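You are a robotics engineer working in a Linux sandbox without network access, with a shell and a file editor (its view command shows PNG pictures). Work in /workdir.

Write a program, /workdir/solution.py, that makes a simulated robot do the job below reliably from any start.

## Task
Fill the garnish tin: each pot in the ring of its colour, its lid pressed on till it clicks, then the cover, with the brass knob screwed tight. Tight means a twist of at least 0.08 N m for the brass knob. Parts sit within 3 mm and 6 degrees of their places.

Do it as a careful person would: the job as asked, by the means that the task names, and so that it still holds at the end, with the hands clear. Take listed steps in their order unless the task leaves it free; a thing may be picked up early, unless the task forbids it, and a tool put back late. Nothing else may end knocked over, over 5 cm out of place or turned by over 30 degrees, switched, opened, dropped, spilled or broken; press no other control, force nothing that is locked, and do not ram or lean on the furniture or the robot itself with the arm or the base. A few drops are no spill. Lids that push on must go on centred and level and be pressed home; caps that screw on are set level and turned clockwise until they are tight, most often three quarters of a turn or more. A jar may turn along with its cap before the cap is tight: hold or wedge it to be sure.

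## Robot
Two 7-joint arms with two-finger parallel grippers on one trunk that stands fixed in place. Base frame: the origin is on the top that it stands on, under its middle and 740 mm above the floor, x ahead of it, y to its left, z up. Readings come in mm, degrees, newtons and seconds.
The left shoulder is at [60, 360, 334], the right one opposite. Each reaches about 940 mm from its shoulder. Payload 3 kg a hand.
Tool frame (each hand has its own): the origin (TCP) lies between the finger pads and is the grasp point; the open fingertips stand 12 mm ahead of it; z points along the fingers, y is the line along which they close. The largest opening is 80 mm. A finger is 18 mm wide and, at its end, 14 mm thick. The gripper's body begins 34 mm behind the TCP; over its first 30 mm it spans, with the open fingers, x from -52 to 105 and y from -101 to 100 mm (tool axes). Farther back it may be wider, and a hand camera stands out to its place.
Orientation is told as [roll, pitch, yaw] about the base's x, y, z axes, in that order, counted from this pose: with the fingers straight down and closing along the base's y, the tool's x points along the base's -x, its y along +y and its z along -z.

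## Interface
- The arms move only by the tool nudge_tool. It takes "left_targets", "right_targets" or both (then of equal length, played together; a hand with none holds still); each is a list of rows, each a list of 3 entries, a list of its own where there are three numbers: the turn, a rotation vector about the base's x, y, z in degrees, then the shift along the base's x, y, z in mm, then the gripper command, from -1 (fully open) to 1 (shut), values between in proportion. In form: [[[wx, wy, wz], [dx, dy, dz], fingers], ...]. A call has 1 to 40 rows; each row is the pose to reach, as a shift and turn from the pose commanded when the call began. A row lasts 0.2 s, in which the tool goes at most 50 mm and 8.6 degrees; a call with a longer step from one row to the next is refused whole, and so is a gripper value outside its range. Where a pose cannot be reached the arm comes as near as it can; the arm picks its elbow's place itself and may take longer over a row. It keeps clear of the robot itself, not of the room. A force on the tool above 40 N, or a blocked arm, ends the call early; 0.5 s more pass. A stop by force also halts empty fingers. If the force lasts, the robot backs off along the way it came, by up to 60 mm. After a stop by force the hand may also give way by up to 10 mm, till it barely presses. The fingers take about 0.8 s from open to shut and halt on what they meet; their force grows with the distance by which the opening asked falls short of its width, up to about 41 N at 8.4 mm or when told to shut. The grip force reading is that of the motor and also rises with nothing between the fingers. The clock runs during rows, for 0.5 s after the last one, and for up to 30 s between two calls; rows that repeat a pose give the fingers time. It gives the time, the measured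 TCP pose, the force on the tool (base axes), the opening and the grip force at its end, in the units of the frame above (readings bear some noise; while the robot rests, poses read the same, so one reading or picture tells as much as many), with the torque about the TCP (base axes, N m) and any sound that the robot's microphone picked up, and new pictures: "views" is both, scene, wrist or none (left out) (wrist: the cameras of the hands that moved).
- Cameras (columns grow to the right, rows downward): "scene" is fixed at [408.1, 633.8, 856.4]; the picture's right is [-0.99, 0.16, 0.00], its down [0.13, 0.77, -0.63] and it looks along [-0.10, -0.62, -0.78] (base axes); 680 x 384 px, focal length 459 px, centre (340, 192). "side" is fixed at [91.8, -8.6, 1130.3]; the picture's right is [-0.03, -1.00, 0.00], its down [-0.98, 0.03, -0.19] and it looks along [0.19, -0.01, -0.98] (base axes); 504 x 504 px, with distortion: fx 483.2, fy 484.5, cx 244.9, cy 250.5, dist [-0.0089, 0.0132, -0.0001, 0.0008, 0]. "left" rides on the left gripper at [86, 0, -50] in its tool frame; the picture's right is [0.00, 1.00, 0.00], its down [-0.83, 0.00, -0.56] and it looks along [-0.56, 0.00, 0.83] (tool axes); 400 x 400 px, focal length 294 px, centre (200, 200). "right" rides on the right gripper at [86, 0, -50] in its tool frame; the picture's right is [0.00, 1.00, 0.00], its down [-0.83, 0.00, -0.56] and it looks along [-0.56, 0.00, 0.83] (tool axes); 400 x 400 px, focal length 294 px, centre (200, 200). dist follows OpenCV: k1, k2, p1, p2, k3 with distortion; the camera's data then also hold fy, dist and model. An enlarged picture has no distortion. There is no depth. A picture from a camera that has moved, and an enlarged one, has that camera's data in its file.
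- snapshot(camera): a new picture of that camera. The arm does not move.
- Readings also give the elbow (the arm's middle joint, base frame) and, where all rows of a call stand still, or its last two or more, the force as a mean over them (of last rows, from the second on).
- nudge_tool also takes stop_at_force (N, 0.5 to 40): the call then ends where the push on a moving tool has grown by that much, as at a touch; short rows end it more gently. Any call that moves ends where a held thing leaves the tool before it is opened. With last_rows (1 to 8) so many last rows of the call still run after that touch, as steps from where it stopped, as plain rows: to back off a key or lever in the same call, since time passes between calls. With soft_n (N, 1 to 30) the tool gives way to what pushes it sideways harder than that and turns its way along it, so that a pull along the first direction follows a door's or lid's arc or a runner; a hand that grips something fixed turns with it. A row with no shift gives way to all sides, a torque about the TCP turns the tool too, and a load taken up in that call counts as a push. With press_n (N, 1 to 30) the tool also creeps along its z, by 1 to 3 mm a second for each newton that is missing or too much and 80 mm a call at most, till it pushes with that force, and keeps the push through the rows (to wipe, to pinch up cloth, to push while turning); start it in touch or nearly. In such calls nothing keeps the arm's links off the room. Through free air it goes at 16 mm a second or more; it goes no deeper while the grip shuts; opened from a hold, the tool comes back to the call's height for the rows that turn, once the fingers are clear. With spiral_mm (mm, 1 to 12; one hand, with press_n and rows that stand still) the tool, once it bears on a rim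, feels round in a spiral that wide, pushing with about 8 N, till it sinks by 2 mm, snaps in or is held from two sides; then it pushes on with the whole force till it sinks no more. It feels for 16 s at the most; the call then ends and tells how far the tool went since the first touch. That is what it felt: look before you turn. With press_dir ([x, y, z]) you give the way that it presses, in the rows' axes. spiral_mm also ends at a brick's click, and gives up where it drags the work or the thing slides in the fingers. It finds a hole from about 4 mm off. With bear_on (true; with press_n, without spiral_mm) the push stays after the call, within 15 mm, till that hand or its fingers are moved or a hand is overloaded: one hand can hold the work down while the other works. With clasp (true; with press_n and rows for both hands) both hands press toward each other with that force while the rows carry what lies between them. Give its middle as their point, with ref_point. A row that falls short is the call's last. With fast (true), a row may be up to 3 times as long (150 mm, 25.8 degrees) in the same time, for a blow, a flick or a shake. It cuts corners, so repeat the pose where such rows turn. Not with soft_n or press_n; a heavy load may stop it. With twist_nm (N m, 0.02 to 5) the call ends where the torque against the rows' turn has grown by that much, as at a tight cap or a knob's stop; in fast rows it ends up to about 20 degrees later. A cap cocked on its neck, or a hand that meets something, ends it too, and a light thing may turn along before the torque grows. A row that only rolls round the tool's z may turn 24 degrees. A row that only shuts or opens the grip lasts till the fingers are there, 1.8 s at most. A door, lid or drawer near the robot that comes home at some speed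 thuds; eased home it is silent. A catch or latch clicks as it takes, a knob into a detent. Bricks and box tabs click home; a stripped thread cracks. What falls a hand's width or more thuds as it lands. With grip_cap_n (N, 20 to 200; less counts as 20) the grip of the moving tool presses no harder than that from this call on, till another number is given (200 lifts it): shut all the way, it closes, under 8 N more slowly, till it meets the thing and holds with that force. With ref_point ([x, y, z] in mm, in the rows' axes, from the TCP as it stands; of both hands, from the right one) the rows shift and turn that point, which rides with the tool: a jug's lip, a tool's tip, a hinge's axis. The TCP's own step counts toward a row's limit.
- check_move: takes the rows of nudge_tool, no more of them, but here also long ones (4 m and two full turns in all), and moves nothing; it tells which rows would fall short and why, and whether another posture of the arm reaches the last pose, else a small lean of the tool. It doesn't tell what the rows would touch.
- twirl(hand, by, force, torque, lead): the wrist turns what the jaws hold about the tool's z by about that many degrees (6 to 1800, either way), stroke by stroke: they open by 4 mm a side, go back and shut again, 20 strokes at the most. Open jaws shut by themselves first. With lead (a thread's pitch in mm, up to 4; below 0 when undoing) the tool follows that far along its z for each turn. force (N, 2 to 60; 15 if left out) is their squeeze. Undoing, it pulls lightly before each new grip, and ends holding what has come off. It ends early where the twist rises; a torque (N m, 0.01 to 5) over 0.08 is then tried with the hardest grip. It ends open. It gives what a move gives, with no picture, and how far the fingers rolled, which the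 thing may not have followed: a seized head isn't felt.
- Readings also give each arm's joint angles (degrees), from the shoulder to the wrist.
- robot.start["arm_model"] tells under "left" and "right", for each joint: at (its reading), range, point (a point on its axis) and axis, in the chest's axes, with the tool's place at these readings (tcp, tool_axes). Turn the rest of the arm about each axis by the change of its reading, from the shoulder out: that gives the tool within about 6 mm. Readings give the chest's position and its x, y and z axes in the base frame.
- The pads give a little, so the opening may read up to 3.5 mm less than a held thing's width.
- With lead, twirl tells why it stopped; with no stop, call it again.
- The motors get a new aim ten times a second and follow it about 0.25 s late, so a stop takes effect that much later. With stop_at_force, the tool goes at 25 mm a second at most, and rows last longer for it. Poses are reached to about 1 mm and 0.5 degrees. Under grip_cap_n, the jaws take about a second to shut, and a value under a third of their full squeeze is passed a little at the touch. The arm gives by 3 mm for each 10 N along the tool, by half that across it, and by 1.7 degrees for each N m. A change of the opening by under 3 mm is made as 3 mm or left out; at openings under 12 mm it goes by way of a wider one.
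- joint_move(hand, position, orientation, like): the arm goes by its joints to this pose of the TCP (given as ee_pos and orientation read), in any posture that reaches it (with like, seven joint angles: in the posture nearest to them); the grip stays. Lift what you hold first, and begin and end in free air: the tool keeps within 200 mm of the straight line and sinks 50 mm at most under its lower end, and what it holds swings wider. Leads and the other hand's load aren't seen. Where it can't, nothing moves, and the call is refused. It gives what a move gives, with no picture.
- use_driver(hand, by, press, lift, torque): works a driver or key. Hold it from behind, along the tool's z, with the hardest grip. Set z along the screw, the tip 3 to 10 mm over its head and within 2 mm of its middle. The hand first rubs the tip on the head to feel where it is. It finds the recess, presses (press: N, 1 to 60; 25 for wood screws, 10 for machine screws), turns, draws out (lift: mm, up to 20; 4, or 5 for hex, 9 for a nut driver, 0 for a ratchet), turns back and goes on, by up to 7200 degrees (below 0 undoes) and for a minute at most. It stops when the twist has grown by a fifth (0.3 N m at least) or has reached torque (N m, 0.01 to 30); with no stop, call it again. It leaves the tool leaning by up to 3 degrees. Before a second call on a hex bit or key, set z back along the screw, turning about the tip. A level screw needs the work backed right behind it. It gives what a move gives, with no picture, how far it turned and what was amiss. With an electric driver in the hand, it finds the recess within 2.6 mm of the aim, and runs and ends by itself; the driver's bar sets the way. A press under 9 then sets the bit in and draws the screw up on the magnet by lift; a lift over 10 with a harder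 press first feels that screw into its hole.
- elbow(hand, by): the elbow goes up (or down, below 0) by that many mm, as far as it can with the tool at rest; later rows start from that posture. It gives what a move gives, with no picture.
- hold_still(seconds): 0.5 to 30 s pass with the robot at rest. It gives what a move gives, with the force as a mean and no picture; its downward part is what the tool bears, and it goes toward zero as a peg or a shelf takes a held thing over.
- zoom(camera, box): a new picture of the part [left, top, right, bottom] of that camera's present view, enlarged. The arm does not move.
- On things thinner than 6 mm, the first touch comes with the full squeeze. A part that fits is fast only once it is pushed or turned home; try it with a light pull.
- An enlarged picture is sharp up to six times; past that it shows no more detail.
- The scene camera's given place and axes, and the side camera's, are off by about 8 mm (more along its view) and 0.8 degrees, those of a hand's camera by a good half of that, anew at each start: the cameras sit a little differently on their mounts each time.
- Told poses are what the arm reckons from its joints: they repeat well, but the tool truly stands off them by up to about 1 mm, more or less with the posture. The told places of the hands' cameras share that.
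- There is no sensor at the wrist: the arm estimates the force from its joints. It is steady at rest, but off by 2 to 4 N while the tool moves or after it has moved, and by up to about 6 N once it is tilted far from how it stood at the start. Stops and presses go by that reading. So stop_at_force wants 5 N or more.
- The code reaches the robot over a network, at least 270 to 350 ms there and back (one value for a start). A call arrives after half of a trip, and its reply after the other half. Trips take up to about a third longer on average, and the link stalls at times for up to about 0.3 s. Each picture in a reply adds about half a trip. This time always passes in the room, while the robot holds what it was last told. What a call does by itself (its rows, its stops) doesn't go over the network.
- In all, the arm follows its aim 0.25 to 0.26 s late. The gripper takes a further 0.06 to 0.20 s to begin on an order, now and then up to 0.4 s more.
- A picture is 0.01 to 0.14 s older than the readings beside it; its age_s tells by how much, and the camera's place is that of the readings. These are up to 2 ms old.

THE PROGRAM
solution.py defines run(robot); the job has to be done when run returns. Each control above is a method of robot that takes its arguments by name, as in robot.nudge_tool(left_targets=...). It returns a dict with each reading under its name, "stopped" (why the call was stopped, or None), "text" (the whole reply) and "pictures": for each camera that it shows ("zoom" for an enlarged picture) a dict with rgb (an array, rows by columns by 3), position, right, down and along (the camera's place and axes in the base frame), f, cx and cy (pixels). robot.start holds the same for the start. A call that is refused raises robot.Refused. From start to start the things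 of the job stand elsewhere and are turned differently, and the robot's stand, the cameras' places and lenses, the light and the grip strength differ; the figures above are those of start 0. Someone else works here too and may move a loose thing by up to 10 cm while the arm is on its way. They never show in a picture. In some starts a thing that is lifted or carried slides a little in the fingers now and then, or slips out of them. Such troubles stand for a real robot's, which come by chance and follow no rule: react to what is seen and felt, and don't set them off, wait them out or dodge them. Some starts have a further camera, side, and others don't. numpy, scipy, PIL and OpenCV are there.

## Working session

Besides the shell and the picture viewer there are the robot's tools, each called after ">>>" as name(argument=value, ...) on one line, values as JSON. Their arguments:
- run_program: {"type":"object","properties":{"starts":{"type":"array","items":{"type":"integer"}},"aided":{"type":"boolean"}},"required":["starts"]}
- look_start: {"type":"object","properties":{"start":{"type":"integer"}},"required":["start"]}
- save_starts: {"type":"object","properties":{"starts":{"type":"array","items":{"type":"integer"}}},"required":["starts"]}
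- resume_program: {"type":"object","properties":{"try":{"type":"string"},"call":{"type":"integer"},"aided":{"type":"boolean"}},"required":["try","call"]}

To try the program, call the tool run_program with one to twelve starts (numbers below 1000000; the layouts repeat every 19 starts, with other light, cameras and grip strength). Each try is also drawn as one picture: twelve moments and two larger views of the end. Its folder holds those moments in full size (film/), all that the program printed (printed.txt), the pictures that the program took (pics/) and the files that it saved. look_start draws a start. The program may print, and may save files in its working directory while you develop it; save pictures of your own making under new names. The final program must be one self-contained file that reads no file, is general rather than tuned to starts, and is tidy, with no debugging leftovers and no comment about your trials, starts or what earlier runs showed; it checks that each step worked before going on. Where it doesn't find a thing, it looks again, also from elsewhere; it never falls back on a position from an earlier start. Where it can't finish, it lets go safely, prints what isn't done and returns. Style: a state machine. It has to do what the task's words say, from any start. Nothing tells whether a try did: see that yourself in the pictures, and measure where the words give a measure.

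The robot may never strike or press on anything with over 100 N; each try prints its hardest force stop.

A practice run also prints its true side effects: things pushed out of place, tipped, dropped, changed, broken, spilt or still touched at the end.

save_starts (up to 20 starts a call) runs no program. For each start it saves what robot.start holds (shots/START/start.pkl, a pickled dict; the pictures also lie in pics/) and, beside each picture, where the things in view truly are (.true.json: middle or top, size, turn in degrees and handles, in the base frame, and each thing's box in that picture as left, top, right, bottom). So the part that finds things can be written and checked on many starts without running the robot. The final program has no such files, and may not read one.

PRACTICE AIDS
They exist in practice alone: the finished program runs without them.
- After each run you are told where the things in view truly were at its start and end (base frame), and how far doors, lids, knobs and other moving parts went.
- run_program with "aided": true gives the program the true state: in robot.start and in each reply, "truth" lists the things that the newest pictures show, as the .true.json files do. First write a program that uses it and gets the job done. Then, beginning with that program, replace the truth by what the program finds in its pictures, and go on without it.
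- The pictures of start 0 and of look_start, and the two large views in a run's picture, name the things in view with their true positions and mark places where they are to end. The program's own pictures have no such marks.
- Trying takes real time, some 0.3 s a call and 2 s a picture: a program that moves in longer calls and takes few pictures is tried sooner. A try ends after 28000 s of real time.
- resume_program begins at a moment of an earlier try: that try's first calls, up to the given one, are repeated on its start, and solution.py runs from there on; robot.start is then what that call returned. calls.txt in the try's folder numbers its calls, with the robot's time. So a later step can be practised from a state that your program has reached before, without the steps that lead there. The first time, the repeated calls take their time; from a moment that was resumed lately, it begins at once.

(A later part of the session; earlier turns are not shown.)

```bash
cd /workdir; cat src/00_head.py src/10*.py src/20_room.py
```

```text
"""Fill the garnish tin: seven pots in their rings, their lids, the cover and the brass knob.

The hand cameras survey the table and are calibrated on the tin. A state machine then takes
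one part at a time: plan, look closely, grasp, carry, look again, fit, check.
Lengths are in mm and angles in degrees. A pose is [x, y, z, yaw, tilt]: yaw is the way the
hand camera faces, tilt leans the fingers about their closing line (positive: camera up).
"""
import itertools
from dataclasses import dataclass, replace
from functools import cached_property

import cv2
import numpy as np
from scipy import ndimage
from scipy.optimize import least_squares, linear_sum_assignment
from scipy.spatial.transform import Rotation

HANDS = ("right", "left")
OTHER = {"right": "left", "left": "right"}
FULL_OPEN = 80.0

# The colours of pots and rings, as the logarithms of red over green and of blue over green.
COLOURS = {"red": (1.02, 0.0), "green": (-0.87, -0.64), "white": (-0.13, 0.03), "purple": (0.07, 0.7),
           "yellow": (0.1, -1.08), "blue": (-0.6, 0.7), "pink": (0.43, 0.29)}
RING_CIRCLE = 66.0


@dataclass(frozen=True)
class Shape:
    """A round thing: its size, the height and width of its grip, and what the jaws do there."""
    radius: float
    height: float
    grip_z: float = 0.0
    grip_width: float = 0.0
    opening: float = 0.0
    release: float = 0.0


SHAPES = {
    "tin": Shape(100.0, 60.0),
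    "closed tin": Shape(104.0, 66.0),
    "pot": Shape(24.0, 36.5, 30.0, 47.0, 64.0, 54.0),
    "lid": Shape(27.0, 20.0, 22.8, 12.5, 30.0, 21.0),
    "cover": Shape(104.0, 25.0, 27.3, 21.0, 42.0, 34.0),
    "knob": Shape(15.0, 26.5, 19.5, 28.5, 46.0, 39.0),
}
TINS = ("tin", "closed tin")
# The height of each thing's foot when it is in place.
SEAT = {"ring": 0.0, "pot": 4.0, "lid": 34.0, "cover": 50.0, "knob": 76.0}
# Each part as cylinders about its axis: radius, and the heights of both ends over the foot.
BODIES = {"pot": [(24.0, 1.0, 36.5)], "lid": [(27.0, 1.0, 9.0), (6.8, 10.0, 20.0)],
          "cover": [(104.3, 0.0, 13.5), (88.8, 13.0, 13.0), (11.0, 13.0, 24.3)],
          "knob": [(9.5, 0.0, 11.0), (15.0, 14.0, 22.5)]}
UP = np.array([0.0, 0.0, 1.0])


@dataclass(eq=False)
class Thing:
    """Something of the job, with its middle at xy.

    It stands on the table, unless it has fallen: then `lie` holds its foot and its axis."""
    kind: str
    xy: np.ndarray
    colour: str = ""
    lie: tuple = None

    @property
    def shape(self):
        return SHAPES[self.kind]

    @property
    def placing(self):
        return self.lie or (np.r_[self.xy, 0.0], UP)

    @property
    def top(self):
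        return self.lie[0][2] + lowest_point(self.kind, -self.lie[1]) if self.lie else self.shape.height


class Trouble(Exception):
    """A step did not work as it should."""


class Refusal(Trouble):
    """The robot would not do what it was asked."""


# ---------------------------------------------------------------------------- geometry

DOWN = np.diag([-1.0, 1.0, -1.0])


def rot_z(degrees):
    c, s = np.cos(np.radians(degrees)), np.sin(np.radians(degrees))
    o = np.zeros_like(c)
    return np.stack([c, -s, o, s, c, o, o, o, o + 1], -1).reshape(np.shape(c) + (3, 3))


def rot_y(degrees):
    c, s = np.cos(np.radians(degrees)), np.sin(np.radians(degrees))
    o = np.zeros_like(c)
    return np.stack([c, o, s, o, o + 1, o, -s, o, c], -1).reshape(np.shape(c) + (3, 3))


def wrap(degrees):
    return (degrees + 180.0) % 360.0 - 180.0


def heading(degrees):
    return np.stack([np.cos(np.radians(degrees)), np.sin(np.radians(degrees))], -1)


def bearing(vector):
    return np.degrees(np.arctan2(vector[..., 1], vector[..., 0]))


def norm(vector):
    return np.linalg.norm(vector, axis=-1)


def unit(vector):
    return vector / (norm(vector)[..., None] + 1e-9)


def lean_of(axis):
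    return np.degrees(np.arctan2(norm(axis[..., :2]), axis[..., 2]))


def square_to(axis):
    """Two directions square to the axis and to each other."""
    first = unit(np.cross(axis, np.eye(3)[abs(axis).argmin()]))
    return np.array([first, np.cross(axis, first)])


def lowest_point(kind, axis):
    """How far below its foot a part with that axis reaches."""
    ends = [(radius, z) for radius, *heights in BODIES[kind] for z in heights] + [(0.0, SHAPES[kind].height)]
    return np.max([radius * norm(axis[..., :2]) - z * axis[..., 2] for radius, z in ends], 0)


def make_pose(xy, z, yaw, tilt=0.0):
    return np.array([xy[0], xy[1], z, yaw, tilt], float)


def axes_of(pose):
    return rot_z(pose[..., 3]) @ rot_y(pose[..., 4]) @ DOWN


def shifted(pose, dx=0.0, dy=0.0, dz=0.0, turn=0.0):
    return pose + np.array([dx, dy, dz, turn, 0.0])


def pose_from(position, axes, near_yaw=0.0):
    yaw = near_yaw + wrap(bearing(axes[:2, 1]) - 90 - near_yaw)
    return np.r_[position, yaw, bearing(np.array([-axes[2, 2], axes[2, 0]]))]


def subdivide(corners, step=40.0, turn=8.0):
    """Poses along a polyline, without its first corner."""
    poses = []
    for a, b in zip(corners[:-1], corners[1:]):
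        count = int(np.ceil(max(norm(b[:3] - a[:3]) / step, norm(b[3:] - a[3:]) / turn, 1e-6)))
        poses.extend(np.linspace(a, b, count + 1)[1:])
    return np.array(poses)


# ---------------------------------------------------------------------------- arm model

SHOULDER = {"right": np.array([60.0, -360.0, 334.0]), "left": np.array([60.0, 360.0, 334.0])}
SIDE = {"right": 1.0, "left": -1.0}
JOINT_SIGN = {hand: np.where(np.arange(7) % 2, 1.0, side) for hand, side in SIDE.items()}
UPPER_ARM = np.array([82.5, 0.0, 316.0])
FOREARM = np.array([-82.5, 0.0, 384.0])
WRIST = np.array([-88.0, 0.0, 207.0])
JOINT_MIN = np.array([-164.0, -99.0, -164.0, 6.0, -164.0, -33.0, -209.0])
JOINT_MAX = np.array([164.0, 99.0, 164.0, 174.0, 164.0, 179.0, 119.0])
PARKED = np.array([-75.0, -25.0, 0.0, 140.0, 0.0, 65.0, -45.0])

# Balls that cover the right arm (the left is its mirror image): joint frame, centre, radius.
LINKS = np.array([
    (0, 0, 0, -180, 57), (0, 0, 0, -125, 57), (0, 0, -25, -65, 57), (0, 0, -72, 0, 57),
    (0, 0, -25, 0, 57), (1, 0, 25, 0, 57), (1, 0, 72, 0, 57), (1, 0, 25, 65, 57),
    (1, 0, 0, 125, 57), (1, 0, 0, 175, 57), (2, -82, 0, -95, 57), (2, -50, 25, -40, 55),
    (2, 0, 55, 0, 55), (3, 0, -55, 0, 55), (3, -50, -25, 45, 55), (3, -82, 0, 105, 57),
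    (4, 0, 0, -225, 57), (4, 0, 40, -180, 48), (4, 0, 80, -135, 32), (4, 0, 88, -95, 32),
    (4, 0, 90, -55, 36), (4, 0, 75, 0, 55), (5, 0, 0, 0, 52), (5, -45, 0, 0, 48),
    (5, -88, 0, -35, 48), (5, -88, 0, 15, 47), (6, 0, 0, -135, 46), (6, 0, 60, -122, 30),
    (6, 0, -60, -122, 30), (6, -35, 0, -52, 22), (6, 50, 0, -75, 14), (6, 86, 0, -55, 24)]
    + [(6, 0, y, -85, 32) for y in (-75, -25, 25, 75)]
    + [(6, 0, y, -56, 24) for y in (-82, -55, -27, 0, 27, 55, 82)], float)
SHOULDER_BALLS, FOREARM_BALLS, HAND_BALLS = slice(0, 7), slice(16, None), slice(26, None)
MOVING_BALLS, ELBOW_BALLS = slice(7, None), slice(13, 20)
# Balls that cover the stand and the arms' feet: centre, radius, and the gap to keep from it.
STAND = np.array(
    [(0, 0, 20, 54, 4), (0, 0, 70, 38, 4), (38, 0, 100, 32, 0), (0, 0, 105, 34, 0),
     (-50, 0, 105, 34, 0), (-90, 0, 110, 38, 0)]
    + [(-8 - 0.235 * (z - 135), 0, z, 24, 10) for z in range(150, 950, 40)], float)
FEET = np.array([(x, y + dy, z, r, gap) for y in (-360, 360) for x, dy, z, r, gap in (
    (60, 0, 30, 75, 38), (60, 0, 105, 62, 47), (-20, -40, 30, 60, 34), (-20, 40, 30, 60, 34),
    (0, 0, 80, 60, 34))], float)
ARM_GAP = 27.0


def joint_frames(hand, q):
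    """Axes and origins of the seven joint frames; the last one is the tool's."""
    angles = q * JOINT_SIGN[hand]
    axes = list(itertools.accumulate(
        ((rot_y if i % 2 else rot_z)(angles[..., i]) for i in range(7)), np.matmul))
    shoulder = SHOULDER[hand] + np.zeros_like(q[..., :3])
    elbow = shoulder + axes[2] @ UPPER_ARM
    wrist = elbow + axes[3] @ FOREARM
    origins = [shoulder, shoulder, elbow, elbow, wrist, wrist, wrist + axes[5] @ WRIST]
    return np.stack(axes, -3), np.stack(origins, -2)


def pose_of(hand, q):
    axes, origins = joint_frames(hand, q)
    return pose_from(origins[6], axes[6])


def finger_balls(opening):
    return np.array([(6, x, side * (opening / 2 + y), z, r) for side in (-1, 1) for x, y, z, r in (
        (-3, 7, 5, 7), (3, 7, 5, 7), (0, 10, -9, 11), (0, 13, -25, 13))], float)


def arm_balls(hand, q, extra=None):
    """Centres and radii of the balls that cover the arm in the postures q."""
    balls = LINKS if extra is None else np.vstack([LINKS, extra])
    axes, origins = joint_frames(hand, q)
    frame = balls[:, 0].astype(int)
    offsets = np.einsum("...ij,...j->...i", axes[..., frame, :, :], balls[:, 1:4] * [1, SIDE[hand], 1])
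    return origins[..., frame, :] + offsets, balls[:, 4]


def ball_gap(centres, radii, others, other_radii):
    square = ((centres ** 2).sum(-1)[..., None] + (others ** 2).sum(-1)[..., None, :]
              - 2 * centres @ np.swapaxes(others, -1, -2))
    return (np.sqrt(np.maximum(square, 0)) - radii[:, None] - other_radii).min((-1, -2))


def joint_slack(q):
    return np.minimum(q - JOINT_MIN, JOINT_MAX - q).min(-1)


def postures(hand, pose):
    """Elbow-up joint angles that reach the pose, for a sweep of the last joint."""
    sign = JOINT_SIGN[hand]
    a7 = np.arange(JOINT_MIN[6] + 8, JOINT_MAX[6] - 8, 3.0) * sign[6]
    frame6 = axes_of(pose) @ rot_z(-a7)
    span = pose[:3] - frame6 @ WRIST - SHOULDER[hand]
    upper, fore = norm(UPPER_ARM), norm(FOREARM)
    with np.errstate(invalid="ignore"):
        bend = np.arccos(((span ** 2).sum(1) - upper ** 2 - fore ** 2) / (2 * upper * fore))
        a4 = np.degrees(bend) + bearing(UPPER_ARM[::-2]) - bearing(FOREARM[::-2])
        span4 = rot_y(-a4) @ UPPER_ARM + FOREARM
        span6 = np.einsum("nji,nj->ni", frame6, span)
        half = np.degrees(np.arccos(span4[:, 2] / norm(span6[:, ::2])))
    found = []
    for branch in (1, -1):
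        a6 = branch * half - bearing(span6[:, ::-2])
        a5 = bearing(span4) - bearing(np.einsum("nij,nj->ni", rot_y(a6), span6))
        frame3 = frame6 @ rot_y(-a6) @ rot_z(-a5) @ rot_y(-a4)
        lean = np.where(frame3[:, 2, 0] < 0, 1.0, -1.0)
        a1 = bearing(lean[:, None] * frame3[:, :2, 2])
        a2 = lean * np.degrees(np.arccos(np.clip(frame3[:, 2, 2], -1, 1)))
        a3 = bearing(lean[:, None] * frame3[:, 2, :2] * [-1, 1])
        found.append(np.c_[wrap(np.stack([a1, a2, a3, a4, a5, a6], 1)), a7] * sign)
    q = np.concatenate(found)
    return q[(joint_slack(q) > 3) & (abs(q[:, 2]) < 75) & (abs(q[:, 4]) < 135)]


def awkwardness(q):
    """Small for a posture with an upright elbow, a straight wrist and room in every joint."""
    slack = np.minimum(q - JOINT_MIN, JOINT_MAX - q)
    cramp = np.maximum(1 - slack / [30, 20, 30, 14, 30, 20, 40], 0)
    return (q[..., 2] / 70) ** 2 + (q[..., 4] / 70) ** 2 + 4 * (cramp ** 2).sum(-1)


def follow(hand, q, path):
    """The joint angles along a path when the arm moves as little as it can, or None."""
    trace = []
    for pose in path:
        target = axes_of(pose)
        for _ in range(3):
            axes, origins = joint_frames(hand, q)
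            spin = axes[np.arange(7), :, 2 - np.arange(7) % 2] * JOINT_SIGN[hand][:, None]
            jacobian = np.radians(np.c_[np.cross(spin, origins[6] - origins), 300 * spin].T)
            twist = Rotation.from_matrix(target @ axes[6].T).as_rotvec()
            error = np.r_[pose[:3] - origins[6], 300 * twist]
            ease = np.clip(np.minimum(q - JOINT_MIN, JOINT_MAX - q) / 12, 0.1, 1)
            weighted = jacobian * ease
            q = q + weighted.T @ np.linalg.solve(weighted @ jacobian.T + 1e-3 * np.eye(6), error)
        if norm(error) > 1 or joint_slack(q) < 2:
            return None
        trace.append(q)
    return np.array(trace)


# ---------------------------------------------------------------------------- obstacles

CELL = 10.0
UNSEEN_HEIGHT = 310.0
GRID_ORIGIN = np.array([-150.0, -900.0, 0.0])
GRID_SIZE = (110, 181, 50)
GRID_XY = GRID_ORIGIN[:2] + CELL * np.moveaxis(np.indices(GRID_SIZE[:2]), 0, -1)


def corner_gap(out, up):
    """The gap to a body, for points so far outside its wall and above its top."""
    return np.hypot(np.maximum(out, 0), np.maximum(up, 0)) + np.minimum(np.maximum(out, up), 0)


class Room:
    """What the arms have to keep clear of: the robot, the parts and whatever else stands about."""

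    def __init__(self):
        self.things, self.contents = [], []
        self.bare = self.ever_bare = np.zeros(GRID_SIZE[:2], bool)
        unseen = (GRID_XY[..., 0] > 430) | (abs(GRID_XY[..., 1]) > 560)
        self.set_heights(np.where(unseen, UNSEEN_HEIGHT, 120.0))

    def set_heights(self, heights):
        free = np.arange(GRID_SIZE[2]) * CELL >= heights[..., None]
        free[-1, :, 0] = False
        outside, inside = ndimage.distance_transform_edt(free), ndimage.distance_transform_edt(~free)
        self.distance = CELL * np.where(free, outside - 0.5, 0.5 - inside)

    def furniture_gap(self, points):
        index = np.moveaxis((points - GRID_ORIGIN) / CELL, -1, 0)
        return ndimage.map_coordinates(self.distance, index, order=1, mode="nearest")

    def parts_gap(self, points, ignore=()):
        gap = np.full(points.shape[:-1], 500.0)
        for thing in self.things:
            if thing not in ignore:
                out = norm(points[..., :2] - thing.xy) - thing.shape.radius
                gap = np.minimum(gap, corner_gap(out, points[..., 2] - thing.top))
        return gap

    def tips_gap(self, points, ignore):
        """The gap of the fingers to the parts; after a fallen part they may reach into the tin."""
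        if not any(thing.lie for thing in ignore):
            return self.parts_gap(points, ignore)
        tin = self.things[0]
        wall = corner_gap(abs(norm(points[..., :2] - tin.xy) - 98.5) - 1.5, points[..., 2] - tin.top)
        inside = [corner_gap(norm(points[..., :2] - xy) - radius, points[..., 2] - top)
                  for xy, radius, top in self.contents]
        return np.minimum.reduce([self.parts_gap(points, [tin, *ignore]), wall, *inside]) + 4

    def gaps(self, hand, q, idle, extra, ignore=()):
        """For each posture: the gap to spare to the arms, the gap to parts and stand, and that to furniture.

        The extra balls are the fingers and their load; they may touch the things to ignore."""
        centres, radii = arm_balls(hand, q, extra)
        others, other_radii = arm_balls(OTHER[hand], idle, finger_balls(FULL_OPEN))

        def part(balls):
            return centres[:, balls], radii[balls]

        links, link_radii = part(slice(MOVING_BALLS.start, len(LINKS)))
        tips, tip_radii = part(slice(len(LINKS), None))
        moving, moving_radii = part(MOVING_BALLS)
        to_robot = np.minimum.reduce([
            ball_gap(moving, moving_radii, others, other_radii) - ARM_GAP,
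            ball_gap(*part(FOREARM_BALLS), *part(SHOULDER_BALLS)) - ARM_GAP,
            ball_gap(*part(HAND_BALLS), *part(ELBOW_BALLS)) - ARM_GAP,
            ball_gap(links, link_radii, FEET[:, :3], FEET[:, 3] + FEET[:, 4]),
            ball_gap(tips, tip_radii, FEET[:, :3], FEET[:, 3] + FEET[:, 4]) + 8])
        to_parts = np.minimum.reduce([
            (np.minimum(self.parts_gap(links), links[..., 2]) - link_radii).min(1),
            (self.tips_gap(tips, ignore) - tip_radii).min(1),
            ball_gap(moving, moving_radii, STAND[:, :3], STAND[:, 3] + STAND[:, 4])])
        return np.c_[to_robot, to_parts, (self.furniture_gap(moving) - moving_radii).min(1)]
```

```bash
cd /workdir; cat src/30_see.py src/35_tin.py src/40_find.py src/45_close.py
```

```text
# ---------------------------------------------------------------------------- pictures

class View:
    """A picture from a hand camera. `mount` is that camera's shift and turn from its told place."""

    def __init__(self, picture, hand, mount, joints, opening):
        self.hand, self.mount = hand, mount
        self.rgb = np.asarray(picture["rgb"], np.float32)
        self.image = np.log(self.rgb + 20)
        self.green = self.image[..., 1].copy()
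        self.told_place = np.array(picture["position"], float)
        told = np.stack([picture["right"], picture["down"], picture["along"]], 1)
        self.told_axes = Rotation.from_matrix(told).as_matrix()
        self.focal, self.middle = picture["f"], np.array([picture["cx"], picture["cy"]]) - 0.5
        self.open = np.zeros(self.rgb.shape[:2], np.float32)
        self.open[2:-2, 2:-2] = 1
        for balls in (STAND, FEET):
            self.hide(balls[:, :3], balls[:, 3])
        for arm in HANDS:
            centres, radii = arm_balls(arm, joints[arm], finger_balls(opening))
            self.hide(centres[SHOULDER_BALLS], radii[SHOULDER_BALLS])
            if arm == hand:
                self.hide(centres[len(LINKS):], radii[len(LINKS):] + 2.5)

    def mark_table(self, shade):
        """Sort the pixels by their hue, given the table's."""
        hue = cv2.GaussianBlur(chroma(self.image), (0, 0), 1.0)
        along = hue @ shade / (shade @ shade)
        across = hue @ [shade[1], -shade[0]] / (shade @ shade)
        self.table = ((along > 0.45) & (abs(across) < 0.2 + 0.5 * along)).astype(np.float32)
        self.brass = ((hue[..., 0] - hue[..., 1] > 0.3) & (abs(hue[..., 0]) < 0.45)).astype(np.float32)

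    @cached_property
    def edges(self):
        """For each pixel: how sharply an edge runs through it, by direction, and whether it is in view."""
        down, right = np.gradient(cv2.GaussianBlur(self.image, (0, 0), 0.9), axis=(0, 1))
        xx, yy, xy = (right * right).sum(2), (down * down).sum(2), (right * down).sum(2)
        scale = ndimage.maximum_filter(xx + yy, 5) + 8 * np.median(xx + yy) + 1e-9
        return np.dstack([xx - yy, 2 * xy, scale]) * (self.open / scale)[..., None]

    def camera(self, mount=None):
        mount = self.mount if mount is None else mount
        turn = Rotation.from_rotvec(mount[3:], degrees=True).as_matrix()
        return self.told_place + self.told_axes @ mount[:3], self.told_axes @ turn

    def depth(self, points):
        place, axes = self.camera()
        return (points - place) @ axes[:, 2]

    def project(self, points):
        place, axes = self.camera()
        local = (points - place) @ axes
        return self.middle + self.focal * local[..., :2] / np.maximum(local[..., 2:], 1.0)

    def on_level(self, pixels, z, mount=None):
        """Where the rays through the pixels meet the level z."""
        place, axes = self.camera(mount)
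        rays = (pixels - self.middle) / self.focal @ axes[:, :2].T + axes[:, 2]
        return place[:2] + rays[..., :2] * (z - place[2]) / np.minimum(rays[..., 2:], -0.05)

    def hide(self, centres, radii):
        around = np.concatenate([np.c_[heading(np.arange(0, 360, 30)) * np.cos(up), np.full(12, np.sin(up))]
                                 for up in np.linspace(-1.3, 1.3, 6)])
        for centre, radius in zip(centres, radii):
            if self.depth(centre) > radius + 10:
                self.hide_hull(centre + radius * around)

    def hide_hull(self, points):
        cv2.fillConvexPoly(self.open, cv2.convexHull(self.project(points).astype(np.int32)), 0)
        vars(self).pop("edges", None)

    def sample(self, layer, points, border=cv2.BORDER_CONSTANT):
        """The layer's values at a two-dimensional array of points."""
        pixels = self.project(points).clip(-5e3, 5e3).astype(np.float32)
        return cv2.remap(layer, pixels, None, cv2.INTER_LINEAR, borderMode=border)


def at_level(xy, z):
    return np.concatenate([xy, np.broadcast_to(z, xy.shape[:-1])[..., None]], -1)


class Patch:
    """A square grid on the table, on which pictures are laid flat and searched for circles."""

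    def __init__(self, centre, half, step):
        self.step = step
        counts = np.ceil(np.broadcast_to(half, 2) / step).astype(int)
        self.xy = centre + step * (np.moveaxis(np.indices(2 * counts + 1), 0, -1) - counts)

    def offsets(self, reach):
        return Patch(np.zeros(2), reach, self.step).xy

    def flat(self, view, layer, z):
        return view.sample(layer, at_level(self.xy, z), cv2.BORDER_REPLICATE)

    def seen(self, view, z):
        """How well the view shows each grid point: 0 where hidden or seen too flatly."""
        place = view.camera()[0]
        steep = norm(self.xy - place[:2]) < 1.8 * (place[2] - z)
        return view.sample(view.open, at_level(self.xy, z)) * steep.astype(np.float32)

    @staticmethod
    def spread(layer, kernel):
        return cv2.filter2D(layer, -1, kernel.astype(np.float32), borderType=cv2.BORDER_CONSTANT)

    def circle(self, view, radius, z, side=0):
        """For each centre: how much of that circle shows as an edge, and how much is in view.

        With side -1 or 1 only the half toward or away from the camera counts."""
        blur = max(0.7, 0.6 * view.depth(np.r_[self.xy.mean((0, 1)), z]) / view.focal / self.step)
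        flat = cv2.GaussianBlur(self.flat(view, view.image, z), (0, 0), min(blur, 2.0))
        dx, dy = np.gradient(flat, axis=(0, 1))
        xx, yy, xy = (dx * dx).sum(2), (dy * dy).sum(2), (dx * dy).sum(2)
        seen = self.seen(view, z)
        if seen.sum() < 50:
            return seen * 0, seen * 0
        scale = seen / (xx + yy + 10 * np.median((xx + yy)[seen > 0]) + 1e-9)
        offsets = self.offsets(radius + 3 * self.step)
        angle = np.radians(bearing(offsets))
        ring = np.exp(-0.5 * ((norm(offsets) - radius) / (0.7 * self.step)) ** 2)
        if side:
            away = np.radians(bearing(self.xy.mean((0, 1)) - view.camera()[0][:2]))
            ring *= side * np.cos(angle - away) > 0.15
        ring /= ring.sum()
        edge = (self.spread((xx - yy) * scale, ring * np.cos(2 * angle))
                + self.spread(2 * xy * scale, ring * np.sin(2 * angle)))
        return edge, self.spread(seen, ring)

    def band(self, view, layer, z, inner, outer):
        """For each centre: the layer's sum over the seen part of a band, and that part's share."""
        distance = norm(self.offsets(outer))
        kernel = (distance >= inner) & (distance <= outer)
        seen = self.seen(view, z)
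        kernel = kernel / kernel.sum()
        return self.spread(self.flat(view, layer, z) * seen, kernel), self.spread(seen, kernel)

    def peak(self, score):
        """The place, to a fraction of the grid, and the height of the highest score."""
        i, j = np.unravel_index(score[1:-1, 1:-1].argmax(), score[1:-1, 1:-1].shape)
        lines = np.array([score[i:i + 3, j + 1], score[i + 1, j:j + 3]])
        bend = np.minimum(lines @ [1, -2, 1], -1e-6)
        fraction = np.clip((lines[:, 0] - lines[:, 2]) / (2 * bend), -0.5, 0.5)
        return self.xy[i + 1, j + 1] + self.step * fraction, float(score[i + 1, j + 1])


def pooled(evidence, doubt=0.4):
    """The mean of (sum, share) pairs, drawn toward zero where little was seen."""
    total, share = 0.0, doubt
    for more, part in evidence:
        total, share = total + more, share + part
    return total / share


def chroma(image):
    return np.stack([image[..., 0] - image[..., 1], image[..., 2] - image[..., 1]], -1)


# ---------------------------------------------------------------------------- the tin

RIM = (98.5, 60.0)
TOP_CIRCLE = {"ring": (27.0, 8.0), "pot": (23.6, 40.5), "lid": (27.0, 42.5), "cover": (88.8, 63.0)}
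RING_TOP, RING_FOOT = (28.2, 10.1), (28.2, 4.8)


def ring_centres(tin):
    """The middle ring, then the outer six, for a tin given as [x, y, turn]."""
    return tin[:2] + np.vstack([np.zeros(2), RING_CIRCLE * heading(tin[2] + 60.0 * np.arange(6))])


def trace(view, centre, radius, z, window, style):
    """Pixels of a circle's outline near where it is expected.

    The style is "ridge" for a bright line, or "far" or "near" for that half of a dark disc."""
    angles = np.linspace(0, 360, 120 if radius > 50 else 60, endpoint=False)
    radii = radius + np.arange(-window - 2, window + 2.01, 0.125)
    points = at_level(centre + radii[:, None] * heading(angles)[:, None], z)
    profile = view.sample(np.sqrt(view.rgb).sum(2), points)
    if style == "ridge":
        response = -ndimage.gaussian_filter1d(profile, 7, axis=1, order=2, mode="nearest")
    else:
        response = ndimage.gaussian_filter1d(profile, 2.5, axis=1, order=1, mode="nearest")
    best = response[:, 16:-16].argmax(1) + 16
    found = points[np.arange(len(angles)), best]
    good = (best > 16) & (best < len(radii) - 17) & (view.sample(view.open, points).min(1) > 0.5)
    if style != "ridge":
        place = view.camera()[0]
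        outward = ((found[:, :2] - place[:2]) * heading(angles)).sum(1) / (place[2] - z)
        good &= outward > 0.03 if style == "far" else outward < -0.03
    return view.project(found[good])


def fit_tin(views, tin, windows, circles, calibrate=False):
    """Fit the tin, and with `calibrate` also the camera's mount, to traced circles.

    A circle is (ring number, radius, z, style). Gives the tin and the share of points that fit."""
    mount = views[0].mount
    for window in windows:
        traces = [(view, ring, radius, z, trace(view, ring_centres(tin)[ring], radius, z, window, style))
                  for view in views for ring, radius, z, style in circles]

        def misfit(values):
            centres, trial = ring_centres(values[:3]), values[3:] if calibrate else mount
            pull = (values - start) * np.r_[0.02, 0.02, 0.05, np.full(len(values) - 3, 0.05)]
            return np.concatenate([pull] + [
                norm(view.on_level(pixels, z, trial) - centres[ring]) - radius
                for view, ring, radius, z, pixels in traces])

        start = np.r_[tin, mount] if calibrate else tin
        result = least_squares(misfit, start, loss="cauchy", f_scale=window / 5, max_nfev=25)
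        tin = result.x[:3]
        if calibrate:
            mount[:] = result.x[3:]
    errors = abs(result.fun[len(start):])
    return tin, (errors < 0.45).sum() / max(len(errors), 40)


RIM_CIRCLE = [(0, *RIM, "ridge")]


def ring_circles(rings):
    return [(ring, *size, style) for ring in rings
            for size, style in ((RING_TOP, "far"), (RING_FOOT, "near"))]


def spot_tin(views, patch, top):
    """Roughly where the tin is, even by uncalibrated cameras; `top` is what shows at its middle."""
    def evidence(radius, z):
        for view in views:
            edge, share = patch.circle(view, radius, z)
            yield share * ndimage.maximum_filter(edge / (share + 0.2), int(16 / patch.step) | 1), share

    outer = (104.3, 63.5) if top == "cover" else RIM
    return patch.peak(np.minimum(pooled(evidence(*outer)), pooled(evidence(*TOP_CIRCLE[top]))))


def tin_turn(views, centre, circles):
    """The turn of the tin, up to a sixth of a circle, from what stands at its six outer places."""
    patch = Patch(centre, 105.0, 1.5)
    score = pooled(patch.circle(view, *circle) for view in views for circle in circles)
    turns = np.arange(0.0, 60.0)
    places = RING_CIRCLE * heading(turns[:, None] + 60.0 * np.arange(6))
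    index = np.moveaxis((centre + places - patch.xy[0, 0]) / patch.step, -1, 0)
    return turns[ndimage.map_coordinates(score, index, order=1).sum(1).argmax()]


def calibrate(views, guess):
    """Find a hand camera's mount, and the tin, from views of the empty tin from several sides."""
    tin, _ = fit_tin(views, np.r_[guess, 0.0], (14.0, 8.0, 4.0), RIM_CIRCLE, True)
    tin[2] = tin_turn(views, tin[:2], [TOP_CIRCLE["ring"]])
    return fit_tin(views, tin, (3.0, 2.0, 1.2), RIM_CIRCLE + ring_circles(range(7)), True)


# ---------------------------------------------------------------------------- finding the parts

TABLE_MIDDLE, TABLE_HALF = np.array([330.0, 0.0]), (440.0, 790.0)
LEAST_SCORE = {"cover": 0.5, "pot": 0.42, "knob": 0.4, "lid": 0.28}


def mark_table(views):
    """Give each view a layer that is 1 where it shows the bare table."""
    front = Patch(np.array([260.0, 0.0]), (180.0, 450.0), 10.0)
    for hand in HANDS:
        own = [view for view in views if view.hand == hand]
        shades = [front.flat(view, chroma(view.image), 0.0)[front.seen(view, 0.0) > 0.5] for view in own]
        if own:
            shade = np.median(np.concatenate(shades), 0)
            for view in own:
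                view.mark_table(shade)


def part_scores(views, patch, kind):
    """How well a part of that kind, standing at each grid point, explains the views."""
    def circle(*size):
        return pooled(patch.circle(view, *size) for view in views)

    def band(layer, *size):
        return pooled((patch.band(view, layer(view), *size) for view in views), 0.02)

    if kind == "cover":
        return np.minimum(circle(104.3, 14.0), circle(87.0, 14.0))
    radius = SHAPES[kind].radius
    alone = np.clip(2.5 * band(lambda view: view.table, 5.0, radius + 10, radius + 22), 0, 1)
    if kind == "pot":
        return alone * circle(23.6, 36.5)
    if kind == "lid":
        dark = band(lambda view: view.green, 9.0, 13.0, 22.0) - band(lambda view: view.green, 14.0, 0.0, 6.0)
        cues = np.clip([circle(26.7, 8.0), circle(6.7, 17.0), 3 * dark], 0, 1)
        return alone * np.cbrt(cues.prod(0))
    brass = band(lambda view: view.brass, 22.0, 0.0, 12.0)
    return alone * np.maximum(circle(14.5, 21.0), 0) * np.clip(2 * brass, 0, 1)


def find_parts(views, tin, wanted):
    """The loose parts that the views show; `wanted` tells how many of each kind there should be."""
    patch = Patch(TABLE_MIDDLE, TABLE_HALF, 2.0)
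    taken = [(ball[:2], ball[3]) for ball in FEET] + [(np.zeros(2), 42.0), (tin.xy, 100.0)]
    found = []
    for kind, least in LEAST_SCORE.items():
        score, radius = part_scores(views, patch, kind) if wanted[kind] else None, SHAPES[kind].radius
        for _ in range(wanted[kind]):
            for xy, size in taken:
                score[norm(patch.xy - xy) < size + radius - 5] = 0.0
            xy, best = patch.peak(score)
            if best > least:
                found.append(Thing(kind, xy))
                taken.append((xy, radius))
    return found


def name_colours(tints, names):
    """The colours, each used once, that best fit the tints."""
    misfit = norm(chroma(np.array(tints))[:, None] - [COLOURS[name] for name in names]) ** 2
    return [names[column] for column in linear_sum_assignment(misfit)[1]]


def pot_tint(views, xy):
    """The usual shade of a pot's side wall."""
    samples = []
    for view in views:
        place = view.camera()[0]
        if 0.3 < norm(place[:2] - xy) / place[2] < 1.5:
            wall = xy + 24.0 * heading(bearing(place[:2] - xy) + np.linspace(-55, 55, 15))
            points = np.array([at_level(wall, z) for z in (8.0, 14.0, 20.0, 26.0)])
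            samples.extend(view.sample(view.image, points)[view.sample(view.open, points) > 0.9])
    return np.median(samples, 0) if samples else np.zeros(3)


def ring_tint(views, xy):
    """The shade of a ring's floor, from the views in which it mirrors the least light."""
    floor = at_level(xy + np.array([6.0, 12.0, 17.0])[:, None, None] * heading(np.arange(0, 360, 20)), 4.0)
    shades = np.array([np.median(view.sample(view.image, floor), (0, 1)) for view in views
                       if view.sample(view.open, floor).min() > 0.9])
    return shades[np.argsort(shades[:, 2] - shades[:, 0] + shades.min(1))[:2]].mean(0)


def carve(views, things):
    """How high unknown things may stand on each cell, and where the table is bare.

    A place is free if the table shows through it. What is left has to stand on the table,
    with a small overhang at most."""
    levels = np.arange(0.0, UNSEEN_HEIGHT, CELL)
    points = np.concatenate([at_level(GRID_XY, z) for z in levels])
    free = np.zeros(points.shape[:2], bool)
    for view in views:
        clear = cv2.erode(view.table * view.open, np.ones((3, 3), np.uint8))
        free |= (view.sample(clear, points) > 0.9) & (view.depth(points) > 30)
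    free = free.reshape(len(levels), *GRID_SIZE[:2])
    for thing in things:
        free |= norm(GRID_XY - thing.xy) < thing.shape.radius + 22
    bare = free[0].copy()
    free |= (GRID_XY[..., 0] < 200) & (abs(GRID_XY[..., 1]) < 600)
    standing = np.logical_and.accumulate(~free)
    standing &= ndimage.binary_opening(standing[0], np.ones((3, 3), bool))
    solid = ~free & ndimage.binary_dilation(standing, np.ones((1, 5, 5), bool))
    return np.where(solid, levels[:, None, None] + CELL, 0.0).max(0), bare


# ---------------------------------------------------------------------------- close looks

LEAST_MATCH = 0.2
# The round edges that each thing shows: radius, height over its foot, and which half shows
# (1: away from the camera, -1: toward it, 0: all round).
EDGES = {
    "tin": [(100.0, 60.0, 0), (96.8, 60.0, 0)],
    "ring": [(28.2, 10.0, 1), (28.3, 5.0, -1), (24.7, 8.0, 1), (24.7, 9.3, -1)],
    "pot": [(24.3, 36.6, 0), (22.5, 36.5, 0), (23.7, 2.0, -1)],
    "lid": [(27.0, 9.5, 1), (27.2, 7.0, -1), (7.0, 20.0, 0), (5.7, 10.5, -1)],
    "cover": [(11.1, 24.3, 0), (10.6, 13.0, -1), (88.8, 13.0, 0), (104.3, 13.5, 0)],
    "knob": [(15.0, 23.0, 1), (15.0, 12.0, -1), (15.0, 23.0, -1)],
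}


def outline(view, kind, foot):
    """Points on the edges of a thing whose foot is at that place, and the edges' directions."""
    away = bearing(foot[:2] - view.camera()[0][:2])
    points, tangents = [], []
    for radius, z, side in EDGES[kind]:
        span = 70.0 if side else 180.0
        angles = away + 90 * (1 - side) + np.linspace(-span, span, int(span / 4), endpoint=bool(side))
        points.append(foot + at_level(radius * heading(angles), z))
        tangents.append(at_level(heading(angles + 90), 0.0))
    return np.concatenate(points), np.concatenate(tangents)


def edge_match(view, points, tangents, shifts):
    """For each shift of an outline: the share of it that lies along edges in the picture."""
    scores = []
    for some in np.array_split(shifts, 1 + len(shifts) // 2000):
        moved = points + some[:, None]
        double = 2 * np.radians(bearing(view.project(moved + tangents) - view.project(moved)))
        edges = view.sample(view.edges, moved)
        along = -edges[..., 0] * np.cos(double) - edges[..., 1] * np.sin(double)
        scores.append(along.sum(1) / (edges[..., 2].sum(1) + 0.1 * len(points)))
    return np.concatenate(scores)


def locate(view, kind, guess, foot, reach):
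    """Where a thing stands, within reach of the guess, and how well it shows there."""
    for half, step in ((reach, 0.7), (1.0, 0.2)):
        patch = Patch(np.zeros(2), half, step)
        shifts = at_level(patch.xy, 0.0).reshape(-1, 3)
        scores = edge_match(view, *outline(view, kind, np.r_[guess, foot]), shifts)
        shift, score = patch.peak(scores.reshape(patch.xy.shape[:2]))
        guess = guess + shift
    return guess, score


def locate_tin(view, tin, shown, reach):
    """The tin as [x, y, turn] and how well it shows; `shown` is the top thing at each ring."""
    centre, score = locate(view, "tin", tin[:2], 0.0, reach)
    turns = tin[2] + np.arange(-20.0, 20.1, 0.5)
    places = np.array([ring_centres(np.r_[centre, turn]) for turn in turns])
    fit = 0.0
    for ring in range(1, 7):
        nominal = places[len(turns) // 2, ring]
        edges = outline(view, shown[ring], np.r_[nominal, SEAT[shown[ring]]])
        fit = fit + edge_match(view, *edges, at_level(places[:, ring] - nominal, 0.0))
    return np.r_[centre, turns[fit.argmax()]], score


def hide_load(view, kind, pose):
    """Leave the part that the upright hand holds out of the view."""
    shape = SHAPES[kind]
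    rim = pose[:2] + (shape.radius + 1.5) * heading(np.arange(0, 360, 15))
    view.hide_hull(np.vstack([at_level(rim, pose[2] - shape.grip_z + z) for z in (0.0, EDGES[kind][0][1])]))


def load_slide(view, kind, foot):
    """How far a held part has slid down in the fingers; `foot` is where its foot should be."""
    slides = np.arange(-2.0, 14.0, 0.25)
    scores = edge_match(view, *outline(view, kind, foot), np.outer(slides, [0.0, 0.0, -1.0]))
    return slides[scores.argmax()] if scores.max() > 0.75 * LEAST_MATCH else 0.0
```

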